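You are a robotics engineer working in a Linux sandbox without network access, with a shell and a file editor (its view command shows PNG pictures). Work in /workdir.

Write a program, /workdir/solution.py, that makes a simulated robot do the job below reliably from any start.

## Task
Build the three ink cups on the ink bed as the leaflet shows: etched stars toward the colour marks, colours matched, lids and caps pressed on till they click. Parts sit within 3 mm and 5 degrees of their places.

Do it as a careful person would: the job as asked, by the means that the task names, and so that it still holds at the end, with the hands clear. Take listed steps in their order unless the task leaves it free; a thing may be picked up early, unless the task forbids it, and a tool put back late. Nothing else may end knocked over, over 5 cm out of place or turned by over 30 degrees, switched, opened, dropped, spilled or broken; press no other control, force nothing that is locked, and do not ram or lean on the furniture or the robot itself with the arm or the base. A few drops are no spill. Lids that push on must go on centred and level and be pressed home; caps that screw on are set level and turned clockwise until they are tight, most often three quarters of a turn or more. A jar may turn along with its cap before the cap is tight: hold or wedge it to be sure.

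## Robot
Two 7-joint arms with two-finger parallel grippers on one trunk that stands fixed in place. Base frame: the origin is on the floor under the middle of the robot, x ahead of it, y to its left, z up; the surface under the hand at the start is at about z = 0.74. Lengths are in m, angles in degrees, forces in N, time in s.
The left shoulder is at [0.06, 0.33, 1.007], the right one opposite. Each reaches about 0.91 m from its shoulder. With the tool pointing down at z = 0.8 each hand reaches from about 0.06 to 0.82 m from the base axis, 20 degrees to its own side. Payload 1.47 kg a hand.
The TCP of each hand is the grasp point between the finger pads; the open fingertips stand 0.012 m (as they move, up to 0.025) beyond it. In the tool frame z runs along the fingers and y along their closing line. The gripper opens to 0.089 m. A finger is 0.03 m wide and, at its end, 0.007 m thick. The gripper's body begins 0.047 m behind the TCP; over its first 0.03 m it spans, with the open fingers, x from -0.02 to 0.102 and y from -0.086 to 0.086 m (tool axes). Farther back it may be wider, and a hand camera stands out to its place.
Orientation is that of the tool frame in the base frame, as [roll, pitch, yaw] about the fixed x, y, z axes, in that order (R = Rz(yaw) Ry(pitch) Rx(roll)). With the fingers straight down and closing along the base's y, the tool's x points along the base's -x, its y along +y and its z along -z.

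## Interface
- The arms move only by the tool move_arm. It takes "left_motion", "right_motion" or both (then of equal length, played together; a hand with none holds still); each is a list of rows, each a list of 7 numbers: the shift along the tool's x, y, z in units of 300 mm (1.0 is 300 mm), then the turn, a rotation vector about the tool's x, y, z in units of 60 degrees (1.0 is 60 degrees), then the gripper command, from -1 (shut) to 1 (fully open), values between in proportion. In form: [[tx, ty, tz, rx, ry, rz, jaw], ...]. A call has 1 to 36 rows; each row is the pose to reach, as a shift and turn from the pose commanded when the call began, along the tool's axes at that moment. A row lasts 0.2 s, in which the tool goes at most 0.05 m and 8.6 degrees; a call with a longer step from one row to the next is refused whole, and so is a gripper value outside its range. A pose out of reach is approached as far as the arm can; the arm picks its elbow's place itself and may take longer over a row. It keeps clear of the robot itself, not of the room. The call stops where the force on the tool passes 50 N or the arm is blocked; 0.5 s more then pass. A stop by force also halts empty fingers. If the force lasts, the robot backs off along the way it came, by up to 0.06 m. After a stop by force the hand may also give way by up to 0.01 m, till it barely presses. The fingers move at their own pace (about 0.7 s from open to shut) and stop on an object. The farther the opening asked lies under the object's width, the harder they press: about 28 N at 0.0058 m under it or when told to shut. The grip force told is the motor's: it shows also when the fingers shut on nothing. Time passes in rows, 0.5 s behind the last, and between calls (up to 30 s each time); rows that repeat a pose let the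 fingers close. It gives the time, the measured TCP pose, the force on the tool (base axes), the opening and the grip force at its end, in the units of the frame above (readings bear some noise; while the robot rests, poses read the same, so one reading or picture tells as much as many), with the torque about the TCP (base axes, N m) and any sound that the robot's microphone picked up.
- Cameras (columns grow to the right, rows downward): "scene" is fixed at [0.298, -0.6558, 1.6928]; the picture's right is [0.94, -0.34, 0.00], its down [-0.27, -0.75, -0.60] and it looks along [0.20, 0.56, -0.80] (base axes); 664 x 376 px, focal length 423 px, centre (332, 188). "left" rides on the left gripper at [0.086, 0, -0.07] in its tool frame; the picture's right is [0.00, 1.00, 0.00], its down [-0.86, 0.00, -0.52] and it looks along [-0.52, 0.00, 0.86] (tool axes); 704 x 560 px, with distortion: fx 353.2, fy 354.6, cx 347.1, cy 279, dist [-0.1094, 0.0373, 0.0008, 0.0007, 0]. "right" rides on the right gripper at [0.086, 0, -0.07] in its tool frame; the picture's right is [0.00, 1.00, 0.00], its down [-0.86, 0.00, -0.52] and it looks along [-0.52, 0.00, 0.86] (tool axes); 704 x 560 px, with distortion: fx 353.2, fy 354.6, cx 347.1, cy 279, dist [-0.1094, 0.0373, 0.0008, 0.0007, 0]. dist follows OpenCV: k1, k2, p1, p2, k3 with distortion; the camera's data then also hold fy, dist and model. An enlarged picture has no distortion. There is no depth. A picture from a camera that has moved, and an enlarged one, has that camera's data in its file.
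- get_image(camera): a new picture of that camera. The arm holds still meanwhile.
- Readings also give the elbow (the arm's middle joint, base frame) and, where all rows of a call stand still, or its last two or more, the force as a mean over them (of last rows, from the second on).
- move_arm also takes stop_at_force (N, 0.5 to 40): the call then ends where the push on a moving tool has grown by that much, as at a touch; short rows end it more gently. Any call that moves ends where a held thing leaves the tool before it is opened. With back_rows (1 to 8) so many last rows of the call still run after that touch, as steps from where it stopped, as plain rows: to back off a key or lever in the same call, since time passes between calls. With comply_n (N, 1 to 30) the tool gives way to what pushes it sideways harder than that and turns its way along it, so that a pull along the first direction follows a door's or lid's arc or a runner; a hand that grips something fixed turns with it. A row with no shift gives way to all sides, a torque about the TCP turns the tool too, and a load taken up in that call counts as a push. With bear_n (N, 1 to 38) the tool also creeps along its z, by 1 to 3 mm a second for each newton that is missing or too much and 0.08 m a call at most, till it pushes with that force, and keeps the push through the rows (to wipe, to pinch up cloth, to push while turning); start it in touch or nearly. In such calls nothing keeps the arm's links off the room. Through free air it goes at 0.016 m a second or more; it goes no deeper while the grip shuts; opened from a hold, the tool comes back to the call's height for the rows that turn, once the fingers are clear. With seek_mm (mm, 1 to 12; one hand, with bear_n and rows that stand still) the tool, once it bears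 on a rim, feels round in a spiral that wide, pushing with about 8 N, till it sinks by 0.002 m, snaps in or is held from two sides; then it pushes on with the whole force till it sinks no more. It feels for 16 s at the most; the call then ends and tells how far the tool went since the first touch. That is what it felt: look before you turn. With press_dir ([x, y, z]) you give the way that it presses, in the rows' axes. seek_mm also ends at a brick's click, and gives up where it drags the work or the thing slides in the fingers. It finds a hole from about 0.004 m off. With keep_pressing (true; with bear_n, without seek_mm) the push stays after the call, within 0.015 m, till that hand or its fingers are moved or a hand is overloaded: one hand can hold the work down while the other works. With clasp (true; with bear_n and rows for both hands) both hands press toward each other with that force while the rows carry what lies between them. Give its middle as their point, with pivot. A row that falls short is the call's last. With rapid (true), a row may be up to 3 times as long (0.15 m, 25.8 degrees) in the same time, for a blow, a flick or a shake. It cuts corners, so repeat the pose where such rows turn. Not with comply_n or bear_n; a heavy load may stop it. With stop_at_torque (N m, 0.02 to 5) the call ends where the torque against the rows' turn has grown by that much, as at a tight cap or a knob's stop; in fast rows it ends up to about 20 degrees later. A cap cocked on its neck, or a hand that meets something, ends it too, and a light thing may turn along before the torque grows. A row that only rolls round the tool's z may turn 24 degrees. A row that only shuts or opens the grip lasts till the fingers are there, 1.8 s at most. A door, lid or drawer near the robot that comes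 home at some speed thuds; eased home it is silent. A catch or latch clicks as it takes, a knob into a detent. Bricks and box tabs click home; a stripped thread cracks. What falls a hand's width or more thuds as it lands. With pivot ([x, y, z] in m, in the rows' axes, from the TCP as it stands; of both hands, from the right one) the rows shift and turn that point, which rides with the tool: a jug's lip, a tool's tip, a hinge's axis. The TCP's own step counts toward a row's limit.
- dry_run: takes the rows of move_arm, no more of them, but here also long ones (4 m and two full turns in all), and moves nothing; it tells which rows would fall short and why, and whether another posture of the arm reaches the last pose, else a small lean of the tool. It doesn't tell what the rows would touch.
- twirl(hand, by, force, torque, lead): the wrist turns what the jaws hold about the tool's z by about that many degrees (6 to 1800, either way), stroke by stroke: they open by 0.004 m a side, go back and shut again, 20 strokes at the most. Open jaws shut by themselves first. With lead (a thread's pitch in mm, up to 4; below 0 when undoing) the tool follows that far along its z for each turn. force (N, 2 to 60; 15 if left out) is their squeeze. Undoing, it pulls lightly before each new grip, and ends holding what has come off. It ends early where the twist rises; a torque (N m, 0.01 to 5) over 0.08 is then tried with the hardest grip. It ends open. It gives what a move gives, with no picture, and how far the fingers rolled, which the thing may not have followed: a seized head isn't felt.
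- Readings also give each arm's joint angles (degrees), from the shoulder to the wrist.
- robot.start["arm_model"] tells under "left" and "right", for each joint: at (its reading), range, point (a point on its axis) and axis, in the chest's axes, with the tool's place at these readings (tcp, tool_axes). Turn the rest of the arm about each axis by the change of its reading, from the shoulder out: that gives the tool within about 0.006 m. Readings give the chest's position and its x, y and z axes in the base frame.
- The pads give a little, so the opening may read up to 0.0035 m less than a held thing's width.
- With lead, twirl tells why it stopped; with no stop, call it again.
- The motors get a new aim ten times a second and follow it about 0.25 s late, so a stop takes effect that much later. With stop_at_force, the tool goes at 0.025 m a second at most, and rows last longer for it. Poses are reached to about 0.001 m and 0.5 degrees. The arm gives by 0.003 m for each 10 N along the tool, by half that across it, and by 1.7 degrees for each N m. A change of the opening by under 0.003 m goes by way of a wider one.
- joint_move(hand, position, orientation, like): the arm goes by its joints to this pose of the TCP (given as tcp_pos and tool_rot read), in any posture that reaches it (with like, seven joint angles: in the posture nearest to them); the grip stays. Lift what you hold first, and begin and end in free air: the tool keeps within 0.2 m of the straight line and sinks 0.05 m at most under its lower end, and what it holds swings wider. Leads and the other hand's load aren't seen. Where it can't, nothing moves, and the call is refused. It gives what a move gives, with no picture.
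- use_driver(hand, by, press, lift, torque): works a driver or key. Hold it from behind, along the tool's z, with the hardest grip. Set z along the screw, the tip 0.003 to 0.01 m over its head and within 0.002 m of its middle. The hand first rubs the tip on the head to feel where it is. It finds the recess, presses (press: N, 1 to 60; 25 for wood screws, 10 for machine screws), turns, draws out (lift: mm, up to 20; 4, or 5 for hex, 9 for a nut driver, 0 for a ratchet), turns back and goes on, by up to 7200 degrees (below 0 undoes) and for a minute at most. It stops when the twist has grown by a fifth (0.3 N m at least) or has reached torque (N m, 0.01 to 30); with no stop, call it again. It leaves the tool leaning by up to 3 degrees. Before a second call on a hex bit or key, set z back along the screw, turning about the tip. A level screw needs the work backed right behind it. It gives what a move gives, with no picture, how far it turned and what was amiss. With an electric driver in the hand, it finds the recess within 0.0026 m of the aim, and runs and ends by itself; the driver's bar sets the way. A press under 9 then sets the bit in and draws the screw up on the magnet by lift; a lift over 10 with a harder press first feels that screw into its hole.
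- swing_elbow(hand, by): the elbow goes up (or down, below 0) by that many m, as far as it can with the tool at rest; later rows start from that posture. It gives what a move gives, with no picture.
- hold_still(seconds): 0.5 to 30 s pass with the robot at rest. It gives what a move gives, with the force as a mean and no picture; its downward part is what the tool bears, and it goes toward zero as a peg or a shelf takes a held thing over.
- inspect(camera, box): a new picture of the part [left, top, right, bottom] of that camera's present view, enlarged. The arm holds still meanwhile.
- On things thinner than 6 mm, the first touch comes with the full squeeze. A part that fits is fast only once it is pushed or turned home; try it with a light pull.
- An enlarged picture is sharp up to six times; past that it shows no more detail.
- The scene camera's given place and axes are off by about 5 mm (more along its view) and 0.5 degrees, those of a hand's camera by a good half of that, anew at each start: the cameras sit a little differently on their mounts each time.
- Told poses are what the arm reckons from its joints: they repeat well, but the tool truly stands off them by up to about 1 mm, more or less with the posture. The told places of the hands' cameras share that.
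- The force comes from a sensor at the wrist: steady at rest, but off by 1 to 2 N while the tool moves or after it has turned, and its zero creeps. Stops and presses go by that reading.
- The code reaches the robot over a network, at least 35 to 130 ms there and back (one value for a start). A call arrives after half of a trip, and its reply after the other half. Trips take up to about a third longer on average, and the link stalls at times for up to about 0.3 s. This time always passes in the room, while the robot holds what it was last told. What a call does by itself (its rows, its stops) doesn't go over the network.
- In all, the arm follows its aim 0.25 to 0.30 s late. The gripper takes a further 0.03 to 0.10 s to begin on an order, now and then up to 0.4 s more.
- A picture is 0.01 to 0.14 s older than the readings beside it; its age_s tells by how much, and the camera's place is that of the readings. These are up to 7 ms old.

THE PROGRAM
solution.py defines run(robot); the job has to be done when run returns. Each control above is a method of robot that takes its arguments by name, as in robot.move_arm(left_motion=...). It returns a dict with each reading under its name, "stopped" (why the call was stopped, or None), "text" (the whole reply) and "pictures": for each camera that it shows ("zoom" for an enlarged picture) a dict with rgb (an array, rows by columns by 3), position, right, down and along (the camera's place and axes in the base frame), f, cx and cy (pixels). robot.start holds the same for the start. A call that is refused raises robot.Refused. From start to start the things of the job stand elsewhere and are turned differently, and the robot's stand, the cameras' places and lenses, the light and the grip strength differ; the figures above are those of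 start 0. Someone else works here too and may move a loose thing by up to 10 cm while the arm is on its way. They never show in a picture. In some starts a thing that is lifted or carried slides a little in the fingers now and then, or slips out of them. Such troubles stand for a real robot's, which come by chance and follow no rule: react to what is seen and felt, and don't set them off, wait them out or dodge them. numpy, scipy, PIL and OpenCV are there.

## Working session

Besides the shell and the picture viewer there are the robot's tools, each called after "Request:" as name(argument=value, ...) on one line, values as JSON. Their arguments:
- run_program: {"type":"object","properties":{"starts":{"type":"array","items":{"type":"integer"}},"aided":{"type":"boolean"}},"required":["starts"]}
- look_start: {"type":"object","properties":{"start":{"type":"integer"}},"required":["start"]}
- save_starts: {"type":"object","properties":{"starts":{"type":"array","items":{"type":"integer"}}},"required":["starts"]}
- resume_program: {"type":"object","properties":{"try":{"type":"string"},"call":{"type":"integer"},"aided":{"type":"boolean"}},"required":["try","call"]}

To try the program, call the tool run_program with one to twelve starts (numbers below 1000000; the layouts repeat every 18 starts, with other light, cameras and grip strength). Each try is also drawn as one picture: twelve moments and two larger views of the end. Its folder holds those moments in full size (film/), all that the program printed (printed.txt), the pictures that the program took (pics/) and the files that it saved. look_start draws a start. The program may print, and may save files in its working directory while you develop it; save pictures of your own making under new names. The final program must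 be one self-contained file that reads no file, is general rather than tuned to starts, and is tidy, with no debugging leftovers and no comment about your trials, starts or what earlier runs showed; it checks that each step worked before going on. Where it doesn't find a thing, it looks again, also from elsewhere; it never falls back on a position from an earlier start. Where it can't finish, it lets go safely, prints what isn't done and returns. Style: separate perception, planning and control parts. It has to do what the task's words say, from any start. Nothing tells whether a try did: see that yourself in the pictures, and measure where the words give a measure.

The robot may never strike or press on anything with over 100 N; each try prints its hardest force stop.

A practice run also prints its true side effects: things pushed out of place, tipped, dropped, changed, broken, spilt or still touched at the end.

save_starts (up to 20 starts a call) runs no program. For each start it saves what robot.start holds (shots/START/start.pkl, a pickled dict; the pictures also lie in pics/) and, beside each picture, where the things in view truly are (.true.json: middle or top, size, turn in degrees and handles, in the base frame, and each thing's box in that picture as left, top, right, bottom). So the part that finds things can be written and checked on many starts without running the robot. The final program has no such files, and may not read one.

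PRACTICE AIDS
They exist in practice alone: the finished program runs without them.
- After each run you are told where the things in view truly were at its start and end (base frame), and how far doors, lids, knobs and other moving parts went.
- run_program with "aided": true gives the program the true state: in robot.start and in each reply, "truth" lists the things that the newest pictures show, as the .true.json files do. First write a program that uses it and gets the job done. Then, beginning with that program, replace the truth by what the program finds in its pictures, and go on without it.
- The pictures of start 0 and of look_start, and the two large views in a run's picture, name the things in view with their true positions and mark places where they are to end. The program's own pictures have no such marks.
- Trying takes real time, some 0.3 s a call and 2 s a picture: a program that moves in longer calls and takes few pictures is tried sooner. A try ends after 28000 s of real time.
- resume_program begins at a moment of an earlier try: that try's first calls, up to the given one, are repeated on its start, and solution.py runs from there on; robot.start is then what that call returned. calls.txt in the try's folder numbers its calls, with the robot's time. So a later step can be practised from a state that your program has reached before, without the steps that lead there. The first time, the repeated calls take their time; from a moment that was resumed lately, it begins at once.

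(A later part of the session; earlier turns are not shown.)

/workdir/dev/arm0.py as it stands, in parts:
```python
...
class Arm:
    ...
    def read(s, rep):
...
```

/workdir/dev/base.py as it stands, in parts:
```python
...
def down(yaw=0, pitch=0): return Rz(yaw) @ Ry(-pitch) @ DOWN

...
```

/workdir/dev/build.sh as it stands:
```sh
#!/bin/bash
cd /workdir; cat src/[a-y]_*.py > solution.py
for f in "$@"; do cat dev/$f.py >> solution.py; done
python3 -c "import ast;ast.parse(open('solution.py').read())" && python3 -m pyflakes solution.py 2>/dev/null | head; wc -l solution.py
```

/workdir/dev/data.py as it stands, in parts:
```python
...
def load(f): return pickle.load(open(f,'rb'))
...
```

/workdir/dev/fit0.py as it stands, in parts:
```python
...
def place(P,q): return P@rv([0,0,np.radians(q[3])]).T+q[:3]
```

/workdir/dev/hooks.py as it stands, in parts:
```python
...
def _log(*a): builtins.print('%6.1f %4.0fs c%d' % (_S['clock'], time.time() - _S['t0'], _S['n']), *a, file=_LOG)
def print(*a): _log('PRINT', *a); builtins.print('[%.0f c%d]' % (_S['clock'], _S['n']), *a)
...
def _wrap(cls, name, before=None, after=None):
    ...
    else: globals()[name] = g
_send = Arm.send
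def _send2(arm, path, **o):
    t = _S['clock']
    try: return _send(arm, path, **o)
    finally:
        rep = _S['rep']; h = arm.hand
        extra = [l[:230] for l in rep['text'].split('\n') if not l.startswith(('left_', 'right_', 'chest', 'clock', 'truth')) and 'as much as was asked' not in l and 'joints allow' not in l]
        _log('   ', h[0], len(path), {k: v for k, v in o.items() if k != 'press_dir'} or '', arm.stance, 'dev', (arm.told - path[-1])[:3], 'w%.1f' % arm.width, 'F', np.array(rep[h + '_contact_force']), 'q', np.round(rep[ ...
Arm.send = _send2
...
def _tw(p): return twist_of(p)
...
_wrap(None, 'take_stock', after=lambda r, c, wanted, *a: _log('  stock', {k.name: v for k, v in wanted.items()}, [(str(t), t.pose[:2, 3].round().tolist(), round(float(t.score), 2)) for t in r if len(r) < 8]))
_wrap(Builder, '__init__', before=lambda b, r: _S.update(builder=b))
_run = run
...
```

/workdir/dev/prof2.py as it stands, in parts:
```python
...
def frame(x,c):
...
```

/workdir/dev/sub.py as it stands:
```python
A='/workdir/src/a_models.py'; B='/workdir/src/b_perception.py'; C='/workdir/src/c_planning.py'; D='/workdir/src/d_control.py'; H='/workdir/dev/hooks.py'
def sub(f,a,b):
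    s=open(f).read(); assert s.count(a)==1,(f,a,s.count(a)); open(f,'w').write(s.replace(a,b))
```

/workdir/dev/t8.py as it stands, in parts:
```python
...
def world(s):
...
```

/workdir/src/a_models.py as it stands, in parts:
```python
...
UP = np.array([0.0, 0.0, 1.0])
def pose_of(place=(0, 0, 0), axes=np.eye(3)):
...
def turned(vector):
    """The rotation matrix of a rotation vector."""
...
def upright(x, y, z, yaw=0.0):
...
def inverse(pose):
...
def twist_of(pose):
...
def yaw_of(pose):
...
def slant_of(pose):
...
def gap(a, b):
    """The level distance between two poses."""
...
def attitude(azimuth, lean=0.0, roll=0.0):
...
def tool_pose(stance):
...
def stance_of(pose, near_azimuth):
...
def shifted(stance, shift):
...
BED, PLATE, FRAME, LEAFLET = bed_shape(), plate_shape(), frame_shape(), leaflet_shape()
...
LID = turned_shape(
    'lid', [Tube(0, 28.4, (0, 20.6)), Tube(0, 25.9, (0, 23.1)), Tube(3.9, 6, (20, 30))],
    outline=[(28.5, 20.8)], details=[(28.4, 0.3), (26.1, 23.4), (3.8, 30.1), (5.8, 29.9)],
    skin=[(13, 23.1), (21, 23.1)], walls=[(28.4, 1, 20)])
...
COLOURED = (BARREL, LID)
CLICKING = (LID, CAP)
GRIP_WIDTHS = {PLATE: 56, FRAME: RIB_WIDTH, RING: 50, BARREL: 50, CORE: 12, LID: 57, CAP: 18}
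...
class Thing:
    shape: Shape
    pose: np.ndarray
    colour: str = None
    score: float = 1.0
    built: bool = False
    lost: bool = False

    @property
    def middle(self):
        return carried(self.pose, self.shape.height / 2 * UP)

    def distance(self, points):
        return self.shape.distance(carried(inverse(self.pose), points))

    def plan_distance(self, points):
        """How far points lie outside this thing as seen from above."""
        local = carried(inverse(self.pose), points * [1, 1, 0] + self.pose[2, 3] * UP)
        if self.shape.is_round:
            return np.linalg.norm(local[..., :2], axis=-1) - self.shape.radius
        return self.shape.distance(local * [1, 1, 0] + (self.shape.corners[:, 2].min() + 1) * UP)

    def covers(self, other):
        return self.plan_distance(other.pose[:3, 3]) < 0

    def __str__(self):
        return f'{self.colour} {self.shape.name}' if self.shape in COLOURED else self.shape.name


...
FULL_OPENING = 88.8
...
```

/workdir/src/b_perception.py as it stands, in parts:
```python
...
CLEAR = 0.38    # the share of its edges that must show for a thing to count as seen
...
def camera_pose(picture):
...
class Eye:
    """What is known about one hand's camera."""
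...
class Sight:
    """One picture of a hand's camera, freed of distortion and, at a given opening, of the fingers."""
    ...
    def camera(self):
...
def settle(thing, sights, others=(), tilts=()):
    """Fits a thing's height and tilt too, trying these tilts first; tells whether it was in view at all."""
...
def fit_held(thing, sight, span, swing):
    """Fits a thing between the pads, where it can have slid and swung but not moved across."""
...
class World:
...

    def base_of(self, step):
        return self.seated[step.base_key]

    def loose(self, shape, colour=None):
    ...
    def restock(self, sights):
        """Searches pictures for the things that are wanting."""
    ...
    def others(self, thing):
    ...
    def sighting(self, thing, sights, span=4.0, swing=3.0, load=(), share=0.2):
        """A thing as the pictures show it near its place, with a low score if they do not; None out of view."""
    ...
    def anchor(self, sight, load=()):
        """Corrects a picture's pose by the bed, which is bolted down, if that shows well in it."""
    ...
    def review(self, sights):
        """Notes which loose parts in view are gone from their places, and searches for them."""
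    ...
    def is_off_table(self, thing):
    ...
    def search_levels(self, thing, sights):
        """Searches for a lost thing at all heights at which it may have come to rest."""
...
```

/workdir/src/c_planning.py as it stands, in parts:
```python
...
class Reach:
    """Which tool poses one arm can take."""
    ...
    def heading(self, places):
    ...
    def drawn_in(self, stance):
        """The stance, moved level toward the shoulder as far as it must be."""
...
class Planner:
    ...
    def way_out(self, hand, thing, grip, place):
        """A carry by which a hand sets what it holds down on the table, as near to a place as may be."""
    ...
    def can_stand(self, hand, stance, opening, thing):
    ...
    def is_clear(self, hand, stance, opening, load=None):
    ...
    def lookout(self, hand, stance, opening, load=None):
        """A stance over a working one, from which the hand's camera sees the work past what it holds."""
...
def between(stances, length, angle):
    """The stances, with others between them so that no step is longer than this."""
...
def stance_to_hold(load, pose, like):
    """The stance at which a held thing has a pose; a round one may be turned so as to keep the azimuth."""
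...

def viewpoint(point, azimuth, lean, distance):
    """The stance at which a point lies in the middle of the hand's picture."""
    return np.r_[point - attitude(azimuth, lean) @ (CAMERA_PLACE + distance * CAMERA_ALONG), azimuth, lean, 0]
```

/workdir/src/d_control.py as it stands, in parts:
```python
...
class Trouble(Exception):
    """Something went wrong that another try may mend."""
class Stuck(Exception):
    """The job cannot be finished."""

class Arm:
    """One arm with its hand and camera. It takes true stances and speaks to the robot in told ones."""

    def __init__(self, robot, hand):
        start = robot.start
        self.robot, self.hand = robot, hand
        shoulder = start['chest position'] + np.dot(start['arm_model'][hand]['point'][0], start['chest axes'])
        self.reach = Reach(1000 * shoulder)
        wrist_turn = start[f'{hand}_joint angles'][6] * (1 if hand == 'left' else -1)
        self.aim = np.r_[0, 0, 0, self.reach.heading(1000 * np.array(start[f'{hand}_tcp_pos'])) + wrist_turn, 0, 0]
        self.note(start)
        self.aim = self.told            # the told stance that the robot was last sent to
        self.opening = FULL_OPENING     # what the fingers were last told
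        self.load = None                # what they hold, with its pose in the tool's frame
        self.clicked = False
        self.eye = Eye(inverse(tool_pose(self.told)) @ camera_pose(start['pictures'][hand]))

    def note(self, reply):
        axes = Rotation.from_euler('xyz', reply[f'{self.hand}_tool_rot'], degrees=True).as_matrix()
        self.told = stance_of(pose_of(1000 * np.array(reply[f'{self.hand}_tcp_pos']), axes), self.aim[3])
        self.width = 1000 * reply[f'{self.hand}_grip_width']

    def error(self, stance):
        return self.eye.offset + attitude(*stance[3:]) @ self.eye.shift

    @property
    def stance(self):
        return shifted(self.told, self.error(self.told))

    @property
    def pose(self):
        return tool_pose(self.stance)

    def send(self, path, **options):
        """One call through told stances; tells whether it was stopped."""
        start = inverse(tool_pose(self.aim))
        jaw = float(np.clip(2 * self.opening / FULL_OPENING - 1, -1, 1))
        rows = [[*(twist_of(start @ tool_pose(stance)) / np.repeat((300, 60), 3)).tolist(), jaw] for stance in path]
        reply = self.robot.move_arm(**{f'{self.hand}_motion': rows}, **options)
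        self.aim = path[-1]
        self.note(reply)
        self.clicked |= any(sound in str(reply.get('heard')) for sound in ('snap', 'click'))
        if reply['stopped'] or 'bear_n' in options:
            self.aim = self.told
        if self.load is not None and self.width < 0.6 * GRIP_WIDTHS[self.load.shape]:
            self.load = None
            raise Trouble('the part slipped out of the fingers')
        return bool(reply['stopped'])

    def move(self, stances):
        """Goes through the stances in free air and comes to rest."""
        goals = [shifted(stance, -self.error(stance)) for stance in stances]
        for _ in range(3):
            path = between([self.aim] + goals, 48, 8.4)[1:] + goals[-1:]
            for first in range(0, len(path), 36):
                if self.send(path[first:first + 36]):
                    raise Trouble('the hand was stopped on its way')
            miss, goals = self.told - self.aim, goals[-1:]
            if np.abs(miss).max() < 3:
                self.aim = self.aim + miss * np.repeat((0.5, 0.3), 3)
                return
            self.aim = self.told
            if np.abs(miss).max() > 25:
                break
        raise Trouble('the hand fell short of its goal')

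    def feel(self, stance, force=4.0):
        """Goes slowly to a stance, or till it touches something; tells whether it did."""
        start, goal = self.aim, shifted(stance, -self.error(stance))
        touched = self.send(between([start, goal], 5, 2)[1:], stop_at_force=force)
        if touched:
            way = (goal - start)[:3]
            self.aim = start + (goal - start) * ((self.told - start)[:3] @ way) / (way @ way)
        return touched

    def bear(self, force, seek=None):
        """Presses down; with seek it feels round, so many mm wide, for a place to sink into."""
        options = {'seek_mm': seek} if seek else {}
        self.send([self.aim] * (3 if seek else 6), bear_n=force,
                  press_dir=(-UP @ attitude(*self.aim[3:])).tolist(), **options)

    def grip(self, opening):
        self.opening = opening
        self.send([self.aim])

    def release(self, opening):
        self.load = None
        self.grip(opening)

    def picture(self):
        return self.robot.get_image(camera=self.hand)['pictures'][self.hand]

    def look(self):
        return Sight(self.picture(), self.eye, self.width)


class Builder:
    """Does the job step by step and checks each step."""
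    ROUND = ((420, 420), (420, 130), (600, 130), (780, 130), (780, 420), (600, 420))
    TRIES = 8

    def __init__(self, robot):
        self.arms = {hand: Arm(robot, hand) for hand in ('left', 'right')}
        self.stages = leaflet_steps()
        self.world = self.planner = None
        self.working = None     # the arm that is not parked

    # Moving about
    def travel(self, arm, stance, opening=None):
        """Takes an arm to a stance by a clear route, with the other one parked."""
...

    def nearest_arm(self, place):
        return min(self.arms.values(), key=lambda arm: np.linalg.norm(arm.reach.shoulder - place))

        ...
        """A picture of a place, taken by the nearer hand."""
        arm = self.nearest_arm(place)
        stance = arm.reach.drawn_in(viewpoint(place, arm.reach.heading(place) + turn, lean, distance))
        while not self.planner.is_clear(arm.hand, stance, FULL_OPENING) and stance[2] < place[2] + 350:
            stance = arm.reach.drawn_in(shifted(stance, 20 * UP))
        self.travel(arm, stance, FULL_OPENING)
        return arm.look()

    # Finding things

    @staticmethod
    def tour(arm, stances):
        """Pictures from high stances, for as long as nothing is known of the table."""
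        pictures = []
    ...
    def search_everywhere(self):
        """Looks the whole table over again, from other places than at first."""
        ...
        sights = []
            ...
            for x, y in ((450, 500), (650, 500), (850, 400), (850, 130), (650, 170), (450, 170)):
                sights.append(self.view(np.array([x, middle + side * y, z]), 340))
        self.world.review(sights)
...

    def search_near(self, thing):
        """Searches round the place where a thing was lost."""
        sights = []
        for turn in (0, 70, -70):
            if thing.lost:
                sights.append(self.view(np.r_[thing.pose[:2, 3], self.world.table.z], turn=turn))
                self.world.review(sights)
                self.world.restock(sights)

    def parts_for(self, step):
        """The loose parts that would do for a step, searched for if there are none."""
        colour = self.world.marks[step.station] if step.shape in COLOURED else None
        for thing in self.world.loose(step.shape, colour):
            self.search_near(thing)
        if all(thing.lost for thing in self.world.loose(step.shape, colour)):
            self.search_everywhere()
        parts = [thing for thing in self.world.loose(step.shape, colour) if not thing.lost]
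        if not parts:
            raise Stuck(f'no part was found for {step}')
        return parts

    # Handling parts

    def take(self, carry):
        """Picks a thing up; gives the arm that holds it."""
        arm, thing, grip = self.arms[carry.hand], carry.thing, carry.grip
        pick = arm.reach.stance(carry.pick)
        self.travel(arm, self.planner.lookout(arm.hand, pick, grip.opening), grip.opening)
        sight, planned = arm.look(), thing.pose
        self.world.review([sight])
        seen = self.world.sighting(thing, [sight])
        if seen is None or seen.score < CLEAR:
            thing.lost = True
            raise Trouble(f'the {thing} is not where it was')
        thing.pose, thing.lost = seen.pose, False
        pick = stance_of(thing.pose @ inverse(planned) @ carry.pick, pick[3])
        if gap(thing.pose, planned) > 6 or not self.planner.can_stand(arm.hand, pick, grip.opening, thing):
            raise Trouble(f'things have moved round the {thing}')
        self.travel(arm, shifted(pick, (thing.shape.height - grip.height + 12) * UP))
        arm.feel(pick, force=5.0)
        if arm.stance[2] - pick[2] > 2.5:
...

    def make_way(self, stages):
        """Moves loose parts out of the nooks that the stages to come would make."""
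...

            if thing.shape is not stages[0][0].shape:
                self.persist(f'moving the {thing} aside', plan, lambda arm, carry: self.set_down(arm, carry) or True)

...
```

```bash
cd /workdir/dev && python3 - <<'EOF'
from sub import *
sub(A,"""    lost: bool = False

""","""    lost: bool = False
    clicked: bool = False

""")
sub(C,"""    def __str__(self):
        where =""","""    def is_done_by(self, part, seat, leeway):
        \"\"\"Whether a part sits in the seat; the leeway widens what counts as level and down.\"\"\"
        offset = twist_of(inverse(seat) @ part.pose)
        if self.shape in CLICKING:
            return part.clicked and np.abs(offset[:3]).max() < 3 * leeway
        square = self.shape.is_round or abs(offset[5]) < 3
        return square and gap(part.pose, seat) < 3 and offset[2] < 1.4 * leeway and slant_of(part.pose) < 1.8 * leeway

    def __str__(self):
        where =""")
sub(B,"""    def base_of(self, step):
        return self.seated[step.base_key]
""","""    def seat_of(self, step):
        return self.seated[step.base_key].pose @ upright(*step.place)

    def add_to_work(self, part, step):
        part.pose = upright(*part.pose[:2, 3], self.seat_of(step)[2, 3], yaw_of(part.pose))
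        part.built, self.seated[step.shape, step.station] = True, part
""")
s=open(D).read()
a=s.index("class Arm:"); b=s.index("class Builder:")
s=s[:a]+'''class Arm:
    """One arm with its hand and camera. It takes true stances and speaks to the robot in told ones."""

    def __init__(self, robot, hand):
        start = robot.start
        self.robot, self.hand = robot, hand
        shoulder = start['chest position'] + np.dot(start['arm_model'][hand]['point'][0], start['chest axes'])
        self.reach = Reach(1000 * shoulder)
        wrist_turn = start[f'{hand}_joint angles'][6] * (1 if hand == 'left' else -1)
        self.aim = np.r_[0, 0, 0, self.reach.heading(1000 * np.array(start[f'{hand}_tcp_pos'])) + wrist_turn, 0, 0]
        self.note(start)
        self.aim = self.told            # the told stance that the robot was last sent to
        self.drift = np.zeros(6)        # the error of the told stance in the present posture
        self.opening = FULL_OPENING     # what the fingers were last told
        self.load = None                # what they hold, with its pose in the tool's frame
        self.left_behind = None         # what they held last, with its pose where it left them
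        self.eye = Eye(inverse(tool_pose(self.told)) @ camera_pose(start['pictures'][hand]))

    def note(self, reply):
        axes = Rotation.from_euler('xyz', reply[f'{self.hand}_tool_rot'], degrees=True).as_matrix()
        self.told = stance_of(pose_of(1000 * np.array(reply[f'{self.hand}_tcp_pos']), axes), self.aim[3])
        self.width = 1000 * reply[f'{self.hand}_grip_width']

    def error(self, stance):
        return shifted(self.drift, self.eye.offset + attitude(*stance[3:]) @ self.eye.shift)

    @property
    def stance(self):
        return self.told + self.error(self.told)

    @property
    def pose(self):
        return tool_pose(self.stance)

    def held(self):
        """What the hand holds, if anything, with its pose in the base frame."""
        return [] if self.load is None else [replace(self.load, pose=self.pose @ self.load.pose)]

    def send(self, path, **options):
        """One call through told stances; tells whether it was stopped."""
        start, before = inverse(tool_pose(self.aim)), self.held()
        jaw = float(np.clip(2 * self.opening / FULL_OPENING - 1, -1, 1))
        rows = [[*(twist_of(start @ tool_pose(stance)) / np.repeat((300, 60), 3)).tolist(), jaw] for stance in path]
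        reply = self.robot.move_arm(**{f'{self.hand}_motion': rows}, **options)
        self.aim = path[-1]
        self.note(reply)
        if reply['stopped'] or 'bear_n' in options:
            self.aim = self.told
        if self.load is not None:
            self.load.clicked |= any(sound in str(reply.get('heard')) for sound in ('snap', 'click'))
            if self.width < 0.6 * GRIP_WIDTHS[self.load.shape] or 'left the tool' in reply['text']:
                self.left_behind = min(self.held() + before, key=lambda thing: thing.pose[2, 3])
                self.left_behind.clicked, self.load = self.load.clicked, None
                raise Trouble('the part slipped out of the fingers')
        return bool(reply['stopped'])

    def move(self, stances):
        """Goes through the stances in free air and comes to rest."""
        goals = [stance - self.error(stance) for stance in stances]
        for _ in range(3):
            path = between([self.aim] + goals, 48, 8.4)[1:] + goals[-1:]
            for first in range(0, len(path), 36):
                if self.send(path[first:first + 36]):
                    raise Trouble('the hand was stopped on its way')
            miss, goals = self.told - self.aim, goals[-1:]
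            if np.abs(miss).max() < 3:
                self.aim = self.aim + miss * np.repeat((0.5, 0.3), 3)
                return
            self.aim = self.told
            if np.abs(miss).max() > 25:
                break
        raise Trouble('the hand fell short of its goal')

    def feel(self, stance, force=4.0):
        """Goes slowly to a stance, or till it touches something."""
        start, goal = self.aim, stance - self.error(stance)
        if self.send(between([start, goal], 3, 2)[1:], stop_at_force=force):
            way = (goal - start)[:3]
            self.aim = start + (goal - start) * ((self.told - start)[:3] @ way) / (way @ way)

    def bear(self, force, seek=None):
        """Presses down; with seek it feels round, so many mm wide, for a place to sink into."""
        options = {'seek_mm': seek} if seek else {}
        self.send([self.aim] * (3 if seek else 8), bear_n=force,
                  press_dir=(-UP @ attitude(*self.aim[3:])).tolist(), **options)

    def grip(self, opening):
        self.opening = opening
        self.send([self.aim])

    def release(self, opening):
        self.left_behind, self.load = self.held()[0], None
        self.grip(opening)

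    def picture(self):
        return self.robot.get_image(camera=self.hand)['pictures'][self.hand]

    def look(self):
        sight = Sight(self.picture(), self.eye, self.width)
        self.told = stance_of(sight.told_tool, self.aim[3])
        sight.correction = self.pose @ inverse(sight.tool)
        return sight


'''+s[b:]
a=s.index("    def nearest_arm("); b=s.index("    # Finding things")
s=s[:a]+'''    def look(self, arm):
        """A picture by a hand's camera; near the bed it also tells where the hand truly is."""
        if gap(arm.pose, self.world.bed.pose) > 300:
            arm.drift = np.zeros(6)
        sight = arm.look()
        self.world.anchor(sight, arm.held())
        arm.drift = arm.drift + stance_of(sight.tool, arm.stance[3]) - arm.stance
        return sight

    def view(self, place, distance, turn, lean):
        """A picture of a place, taken by the hand that is better placed for it."""
        arm = min(self.arms.values(),
                  key=lambda arm: np.linalg.norm(arm.reach.shoulder - place) - 120 * (arm is self.working))
        stance = arm.reach.drawn_in(viewpoint(place, arm.reach.heading(place) + turn, lean, distance))
        while not self.planner.is_clear(arm.hand, stance, FULL_OPENING) and stance[2] < place[2] + 350:
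            stance = arm.reach.drawn_in(shifted(stance, 20 * UP))
        self.travel(arm, stance, FULL_OPENING)
        return self.look(arm)

'''+s[b:]
s=s.replace("self.view(np.array([x, middle + side * y, z]), 340)","self.view(np.array([x, middle + side * y, z]), 340, 0, 25)")
a=s.index("    def search_near("); b=s.index("    def make_way(")
s=s[:a]+'''    def search_near(self, thing):
        """Searches round the place where a thing was lost."""
        sights = []
        for turn in (0, 80, -80):
            if thing.lost:
                sights.append(self.view(thing.middle, 250, turn, 10))
                self.world.review(sights)
                self.world.restock(sights)
        if thing.lost:
            self.world.search_levels(thing, sights)

    def parts_for(self, step):
        """The loose parts that would do for a step; one that lies on the work comes first."""
        colour = self.world.marks[step.station] if step.shape in COLOURED else None
        for thing in self.world.loose(step.shape, colour):
            self.search_near(thing)
        if all(thing.lost for thing in self.world.loose(step.shape, colour)):
            self.search_everywhere()
        parts = [thing for thing in self.world.loose(step.shape, colour) if not thing.lost]
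        if not parts:
            raise Stuck(f'no part was found for {step}')
        return [part for part in parts if self.world.is_off_table(part)] or parts

    # Handling parts

    def take(self, carry):
        """Picks a thing up; gives the arm that holds it."""
        arm, thing, grip = self.arms[carry.hand], carry.thing, carry.grip
        pick = arm.reach.stance(carry.pick)
        self.travel(arm, self.planner.lookout(arm.hand, pick, grip.opening), grip.opening)
        sight, planned = self.look(arm), thing.pose
        self.world.review([sight])
        seen = self.world.sighting(thing, [sight])
        if seen is None or seen.score < CLEAR:
            thing.lost = True
            raise Trouble(f'the {thing} is not where it was')
        thing.pose, thing.lost = seen.pose, False
        pick = stance_of(thing.pose @ inverse(planned) @ carry.pick, pick[3])
        if gap(thing.pose, planned) > 6 or not self.planner.can_stand(arm.hand, pick, grip.opening, thing):
            raise Trouble(f'things have moved round the {thing}')
        self.travel(arm, approach_to(pick, thing, grip))
        arm.feel(pick, force=5.0)
        if arm.stance[2] - pick[2] > 2.5:
            self.planner.failed.append((arm.hand, carry.pick))
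            raise Trouble(f'the fingers met something over the {thing}')
        arm.grip(0.0)
        if abs(arm.width - grip.width) > (12 if thing.shape is FRAME else 4):
            self.planner.failed.append((arm.hand, carry.pick))
            arm.grip(grip.opening)
            raise Trouble(f'the fingers did not shut on the {thing}')
        slid = (inverse(arm.pose) @ tool_pose(pick))[:3, 3] * [1, 0, 1]
        arm.load = replace(thing, pose=pose_of(slid) @ inverse(grip.hold), clicked=False)
        self.world.things.remove(thing)
        return arm

    def look_with_load(self, arm, put):
        """Carries the load over the place where it is to go and measures how it is held; gives the picture."""
        self.travel(arm, self.planner.lookout(arm.hand, put, arm.width, arm.load))
        sight = self.look(arm)
        for span, swing in ((6, 9), (max(16, arm.load.shape.radius / 2), 45)):
            held, = arm.held()
            if fit_held(held, sight, span, swing):
                arm.load.pose = inverse(arm.pose) @ held.pose
                break
        return sight

    def note_left_behind(self, arm, thing, lost):
        left = arm.left_behind
        thing.pose = upright(*left.pose[:3, 3], yaw_of(left.pose))
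        thing.lost, thing.clicked = lost, left.clicked
        self.world.things.append(thing)

    def set_down(self, arm, carry):
        """Sets the load down on the table."""
        put = arm.reach.stance(carry.put)
        self.look_with_load(arm, put)
        put = stance_to_hold(arm.load, carry.rest, put)
        self.travel(arm, shifted(put, 14 * UP))
        arm.feel(shifted(put, -4 * UP))
        arm.release(carry.grip.opening)
        self.note_left_behind(arm, carry.thing, lost=arm.stance[2] - put[2] > 3)
        carry.thing.pose[2, 3] = self.world.table.z

    def insert(self, arm, step, put):
        """Lowers the load into its seat and presses it home; tells whether it got there."""
        def height():
            return arm.stance[2] - put[2]

        def is_home():
            if step.shape in CLICKING:
                return arm.load.clicked
            return height() < 1.2 or touch - height() > 0.8 * step.catch

        self.travel(arm, shifted(put, (step.lead + 7) * UP))
        arm.feel(shifted(put, -3 * UP))
        touch = height()
        if touch > step.catch + 3:
            return False
        for force, seek in ((5, None), (7, 4), (7, 3)):
            if not is_home():
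                arm.bear(force, seek)
        if step.shape not in CLICKING:
            return height() < min(0.5 * step.catch + 0.6, 3)
        for force in (12, 18, 25)[:3 if step.shape is LID else 2]:
            if not is_home() and height() < step.catch - 1.5:
                arm.bear(force)
        if is_home() and height() > 1.5:
            arm.bear(5)
        return is_home()

    def fit(self, arm, step, carry):
        """Fits the load into its seat, lets go and looks at how it sits there."""
        thing, base, put = carry.thing, self.world.seated[step.base_key], arm.reach.stance(carry.put)
        for _ in range(4):
            sight = self.look_with_load(arm, put)
            seen = None if base.shape is BED else self.world.sighting(base, [sight], 3.0, 0.5, arm.held())
            if seen is not None and seen.score > CLEAR:
                base.pose = upright(*seen.pose[:2, 3], base.pose[2, 3], yaw_of(seen.pose))
            put = stance_to_hold(arm.load, self.world.seat_of(step), put)
            if not self.planner.can_stand(arm.hand, put, carry.grip.opening, thing):
                raise Trouble(f'the {thing} sits badly in the fingers')
            if self.insert(arm, step, put):
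                break
        else:
            self.planner.failed.append((arm.hand, carry.put))
            raise Trouble(f'the {thing} did not go home')
        arm.release(carry.grip.opening)
        self.note_left_behind(arm, thing, lost=True)
        thing.pose = self.world.seat_of(step)
        self.travel(arm, self.planner.lookout(arm.hand, arm.stance, carry.grip.opening))
        sights = [self.look(arm)]
        seen = self.world.sighting(thing, sights, 3.0, 1.0)
        if seen is not None and settle(seen, sights, self.world.others(thing)) and seen.score > CLEAR:
            thing.pose, thing.lost = seen.pose, not step.is_done_by(seen, thing.pose, 1.0)

    def recover(self, carry):
        """After trouble: sets down what a hand still holds, and notes where a dropped thing may be."""
        arm = self.working
        if arm is not None and arm.load is not None:
            hold = inverse(arm.load.pose)
            way = self.planner.way_out(arm.hand, carry.thing, replace(carry.grip, hold=hold), arm.pose)
            if way is None:
                raise Stuck(f'there is no room to set the {carry.thing} down')
            self.set_down(arm, way)
        if carry is not None and carry.thing not in self.world.things:
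            self.note_left_behind(arm, carry.thing, lost=True)

    def persist(self, what, plan, finish):
        """Makes the carries that plan() gives, each ended by finish(), till it gives no more."""
        carry, troubled = None, False
        for _ in range(self.TRIES):
            try:
                if troubled:
                    self.recover(carry)
                carry, troubled = plan(), False
                if carry is None:
                    return
                finish(self.take(carry), carry)
            except Trouble as trouble:
                print(f'{what}: {trouble}')
                troubled = True
        self.recover(carry)
        raise Stuck(f'{what} failed too often')

    def do(self, step):
        fittings = []

        def plan():
            parts, seat = self.parts_for(step), self.world.seat_of(step)
            for part in parts:
                if step.is_done_by(part, seat, max(1.0, 0.7 + 0.3 * len(fittings))):
                    return self.world.add_to_work(part, step)
            carry = self.planner.plan(parts, seat)
            if carry is None:
                raise Stuck(f'no hand can bring {step}')
            return carry

        def finish(arm, carry):
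            if carry.rest is not None:
                return self.set_down(arm, carry)
            self.fit(arm, step, carry)
            fittings.append(carry)

        self.persist(step, plan, finish)

'''+s[b:]
s=s.replace("lambda arm, carry: self.set_down(arm, carry) or True)","self.set_down)").replace("TRIES = 8","TRIES = 12")
open(D,'w').write(s)
sub(C,'''def viewpoint(''','''def approach_to(pick, thing, grip):
    """The stance just over a thing from which the open fingers come down along its sides."""
    across = (thing.pose @ grip.hold)[:3, 1]
    return shifted(pick, (thing.shape.height - grip.height + 12) * (UP - across * across[2]))


def viewpoint(''')
sub(H,"""        _log('   ', h[0],""","""        tr = ''
        if rep.get('truth') is not None:
            for t in arm.held():
                o = [x for x in rep['truth'] if x['name'] == _NAME[t.shape.name] and np.linalg.norm(1000 * np.array(x['centre']) - t.middle) < 25]
                if o: tr = 'err %s tilt %s' % ((t.middle - 1000 * np.array(o[0]['centre'])) @ turned(arm.stance[3] * UP), o[0]['tilt'])
            if had and not arm.load: tr = 'SLIP %s %s' % (had.shape.name, [(x['centre'], x['tilt']) for x in rep['truth'] if x['name'] == _NAME[had.shape.name]])
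        _log('   ', h[0],""")
sub(H,"    t = _S['clock']\n","    t = _S['clock']; had = arm.load\n")
sub(H,"extra or '')","extra or '', tr)")
sub(H,"_send = Arm.send\n","_send = Arm.send\n_NAME={'plate':'etched plate','frame':'cup frame','ring':'doctor ring','barrel':'cup barrel','core':'magnet core','lid':'cup lid','cap':'filler cap','bed':'ink bed'}\n")
sub(H,"_wrap(Builder, '__init__'","""_wrap(Builder, 'look', after=lambda r, c, b, arm: _log('  drift', arm.drift))
_wrap(Step, 'is_done_by', after=lambda r, c, st, part, seat, lee: gap(part.pose, seat) < 20 and _log('  SITS', part, r, _tw(inverse(seat) @ part.pose), 'score %.2f' % part.score, lee))
_wrap(None, 'find_fallen', after=lambda r, c, t, s, lv, o: _log('  FALLEN', t, t.pose[:3, 3], len(lv), r and (_tw(r.pose), r.score)))
_wrap(Builder, '__init__'""")
EOF
./build.sh hooks
```

```text
1835 solution.py
```

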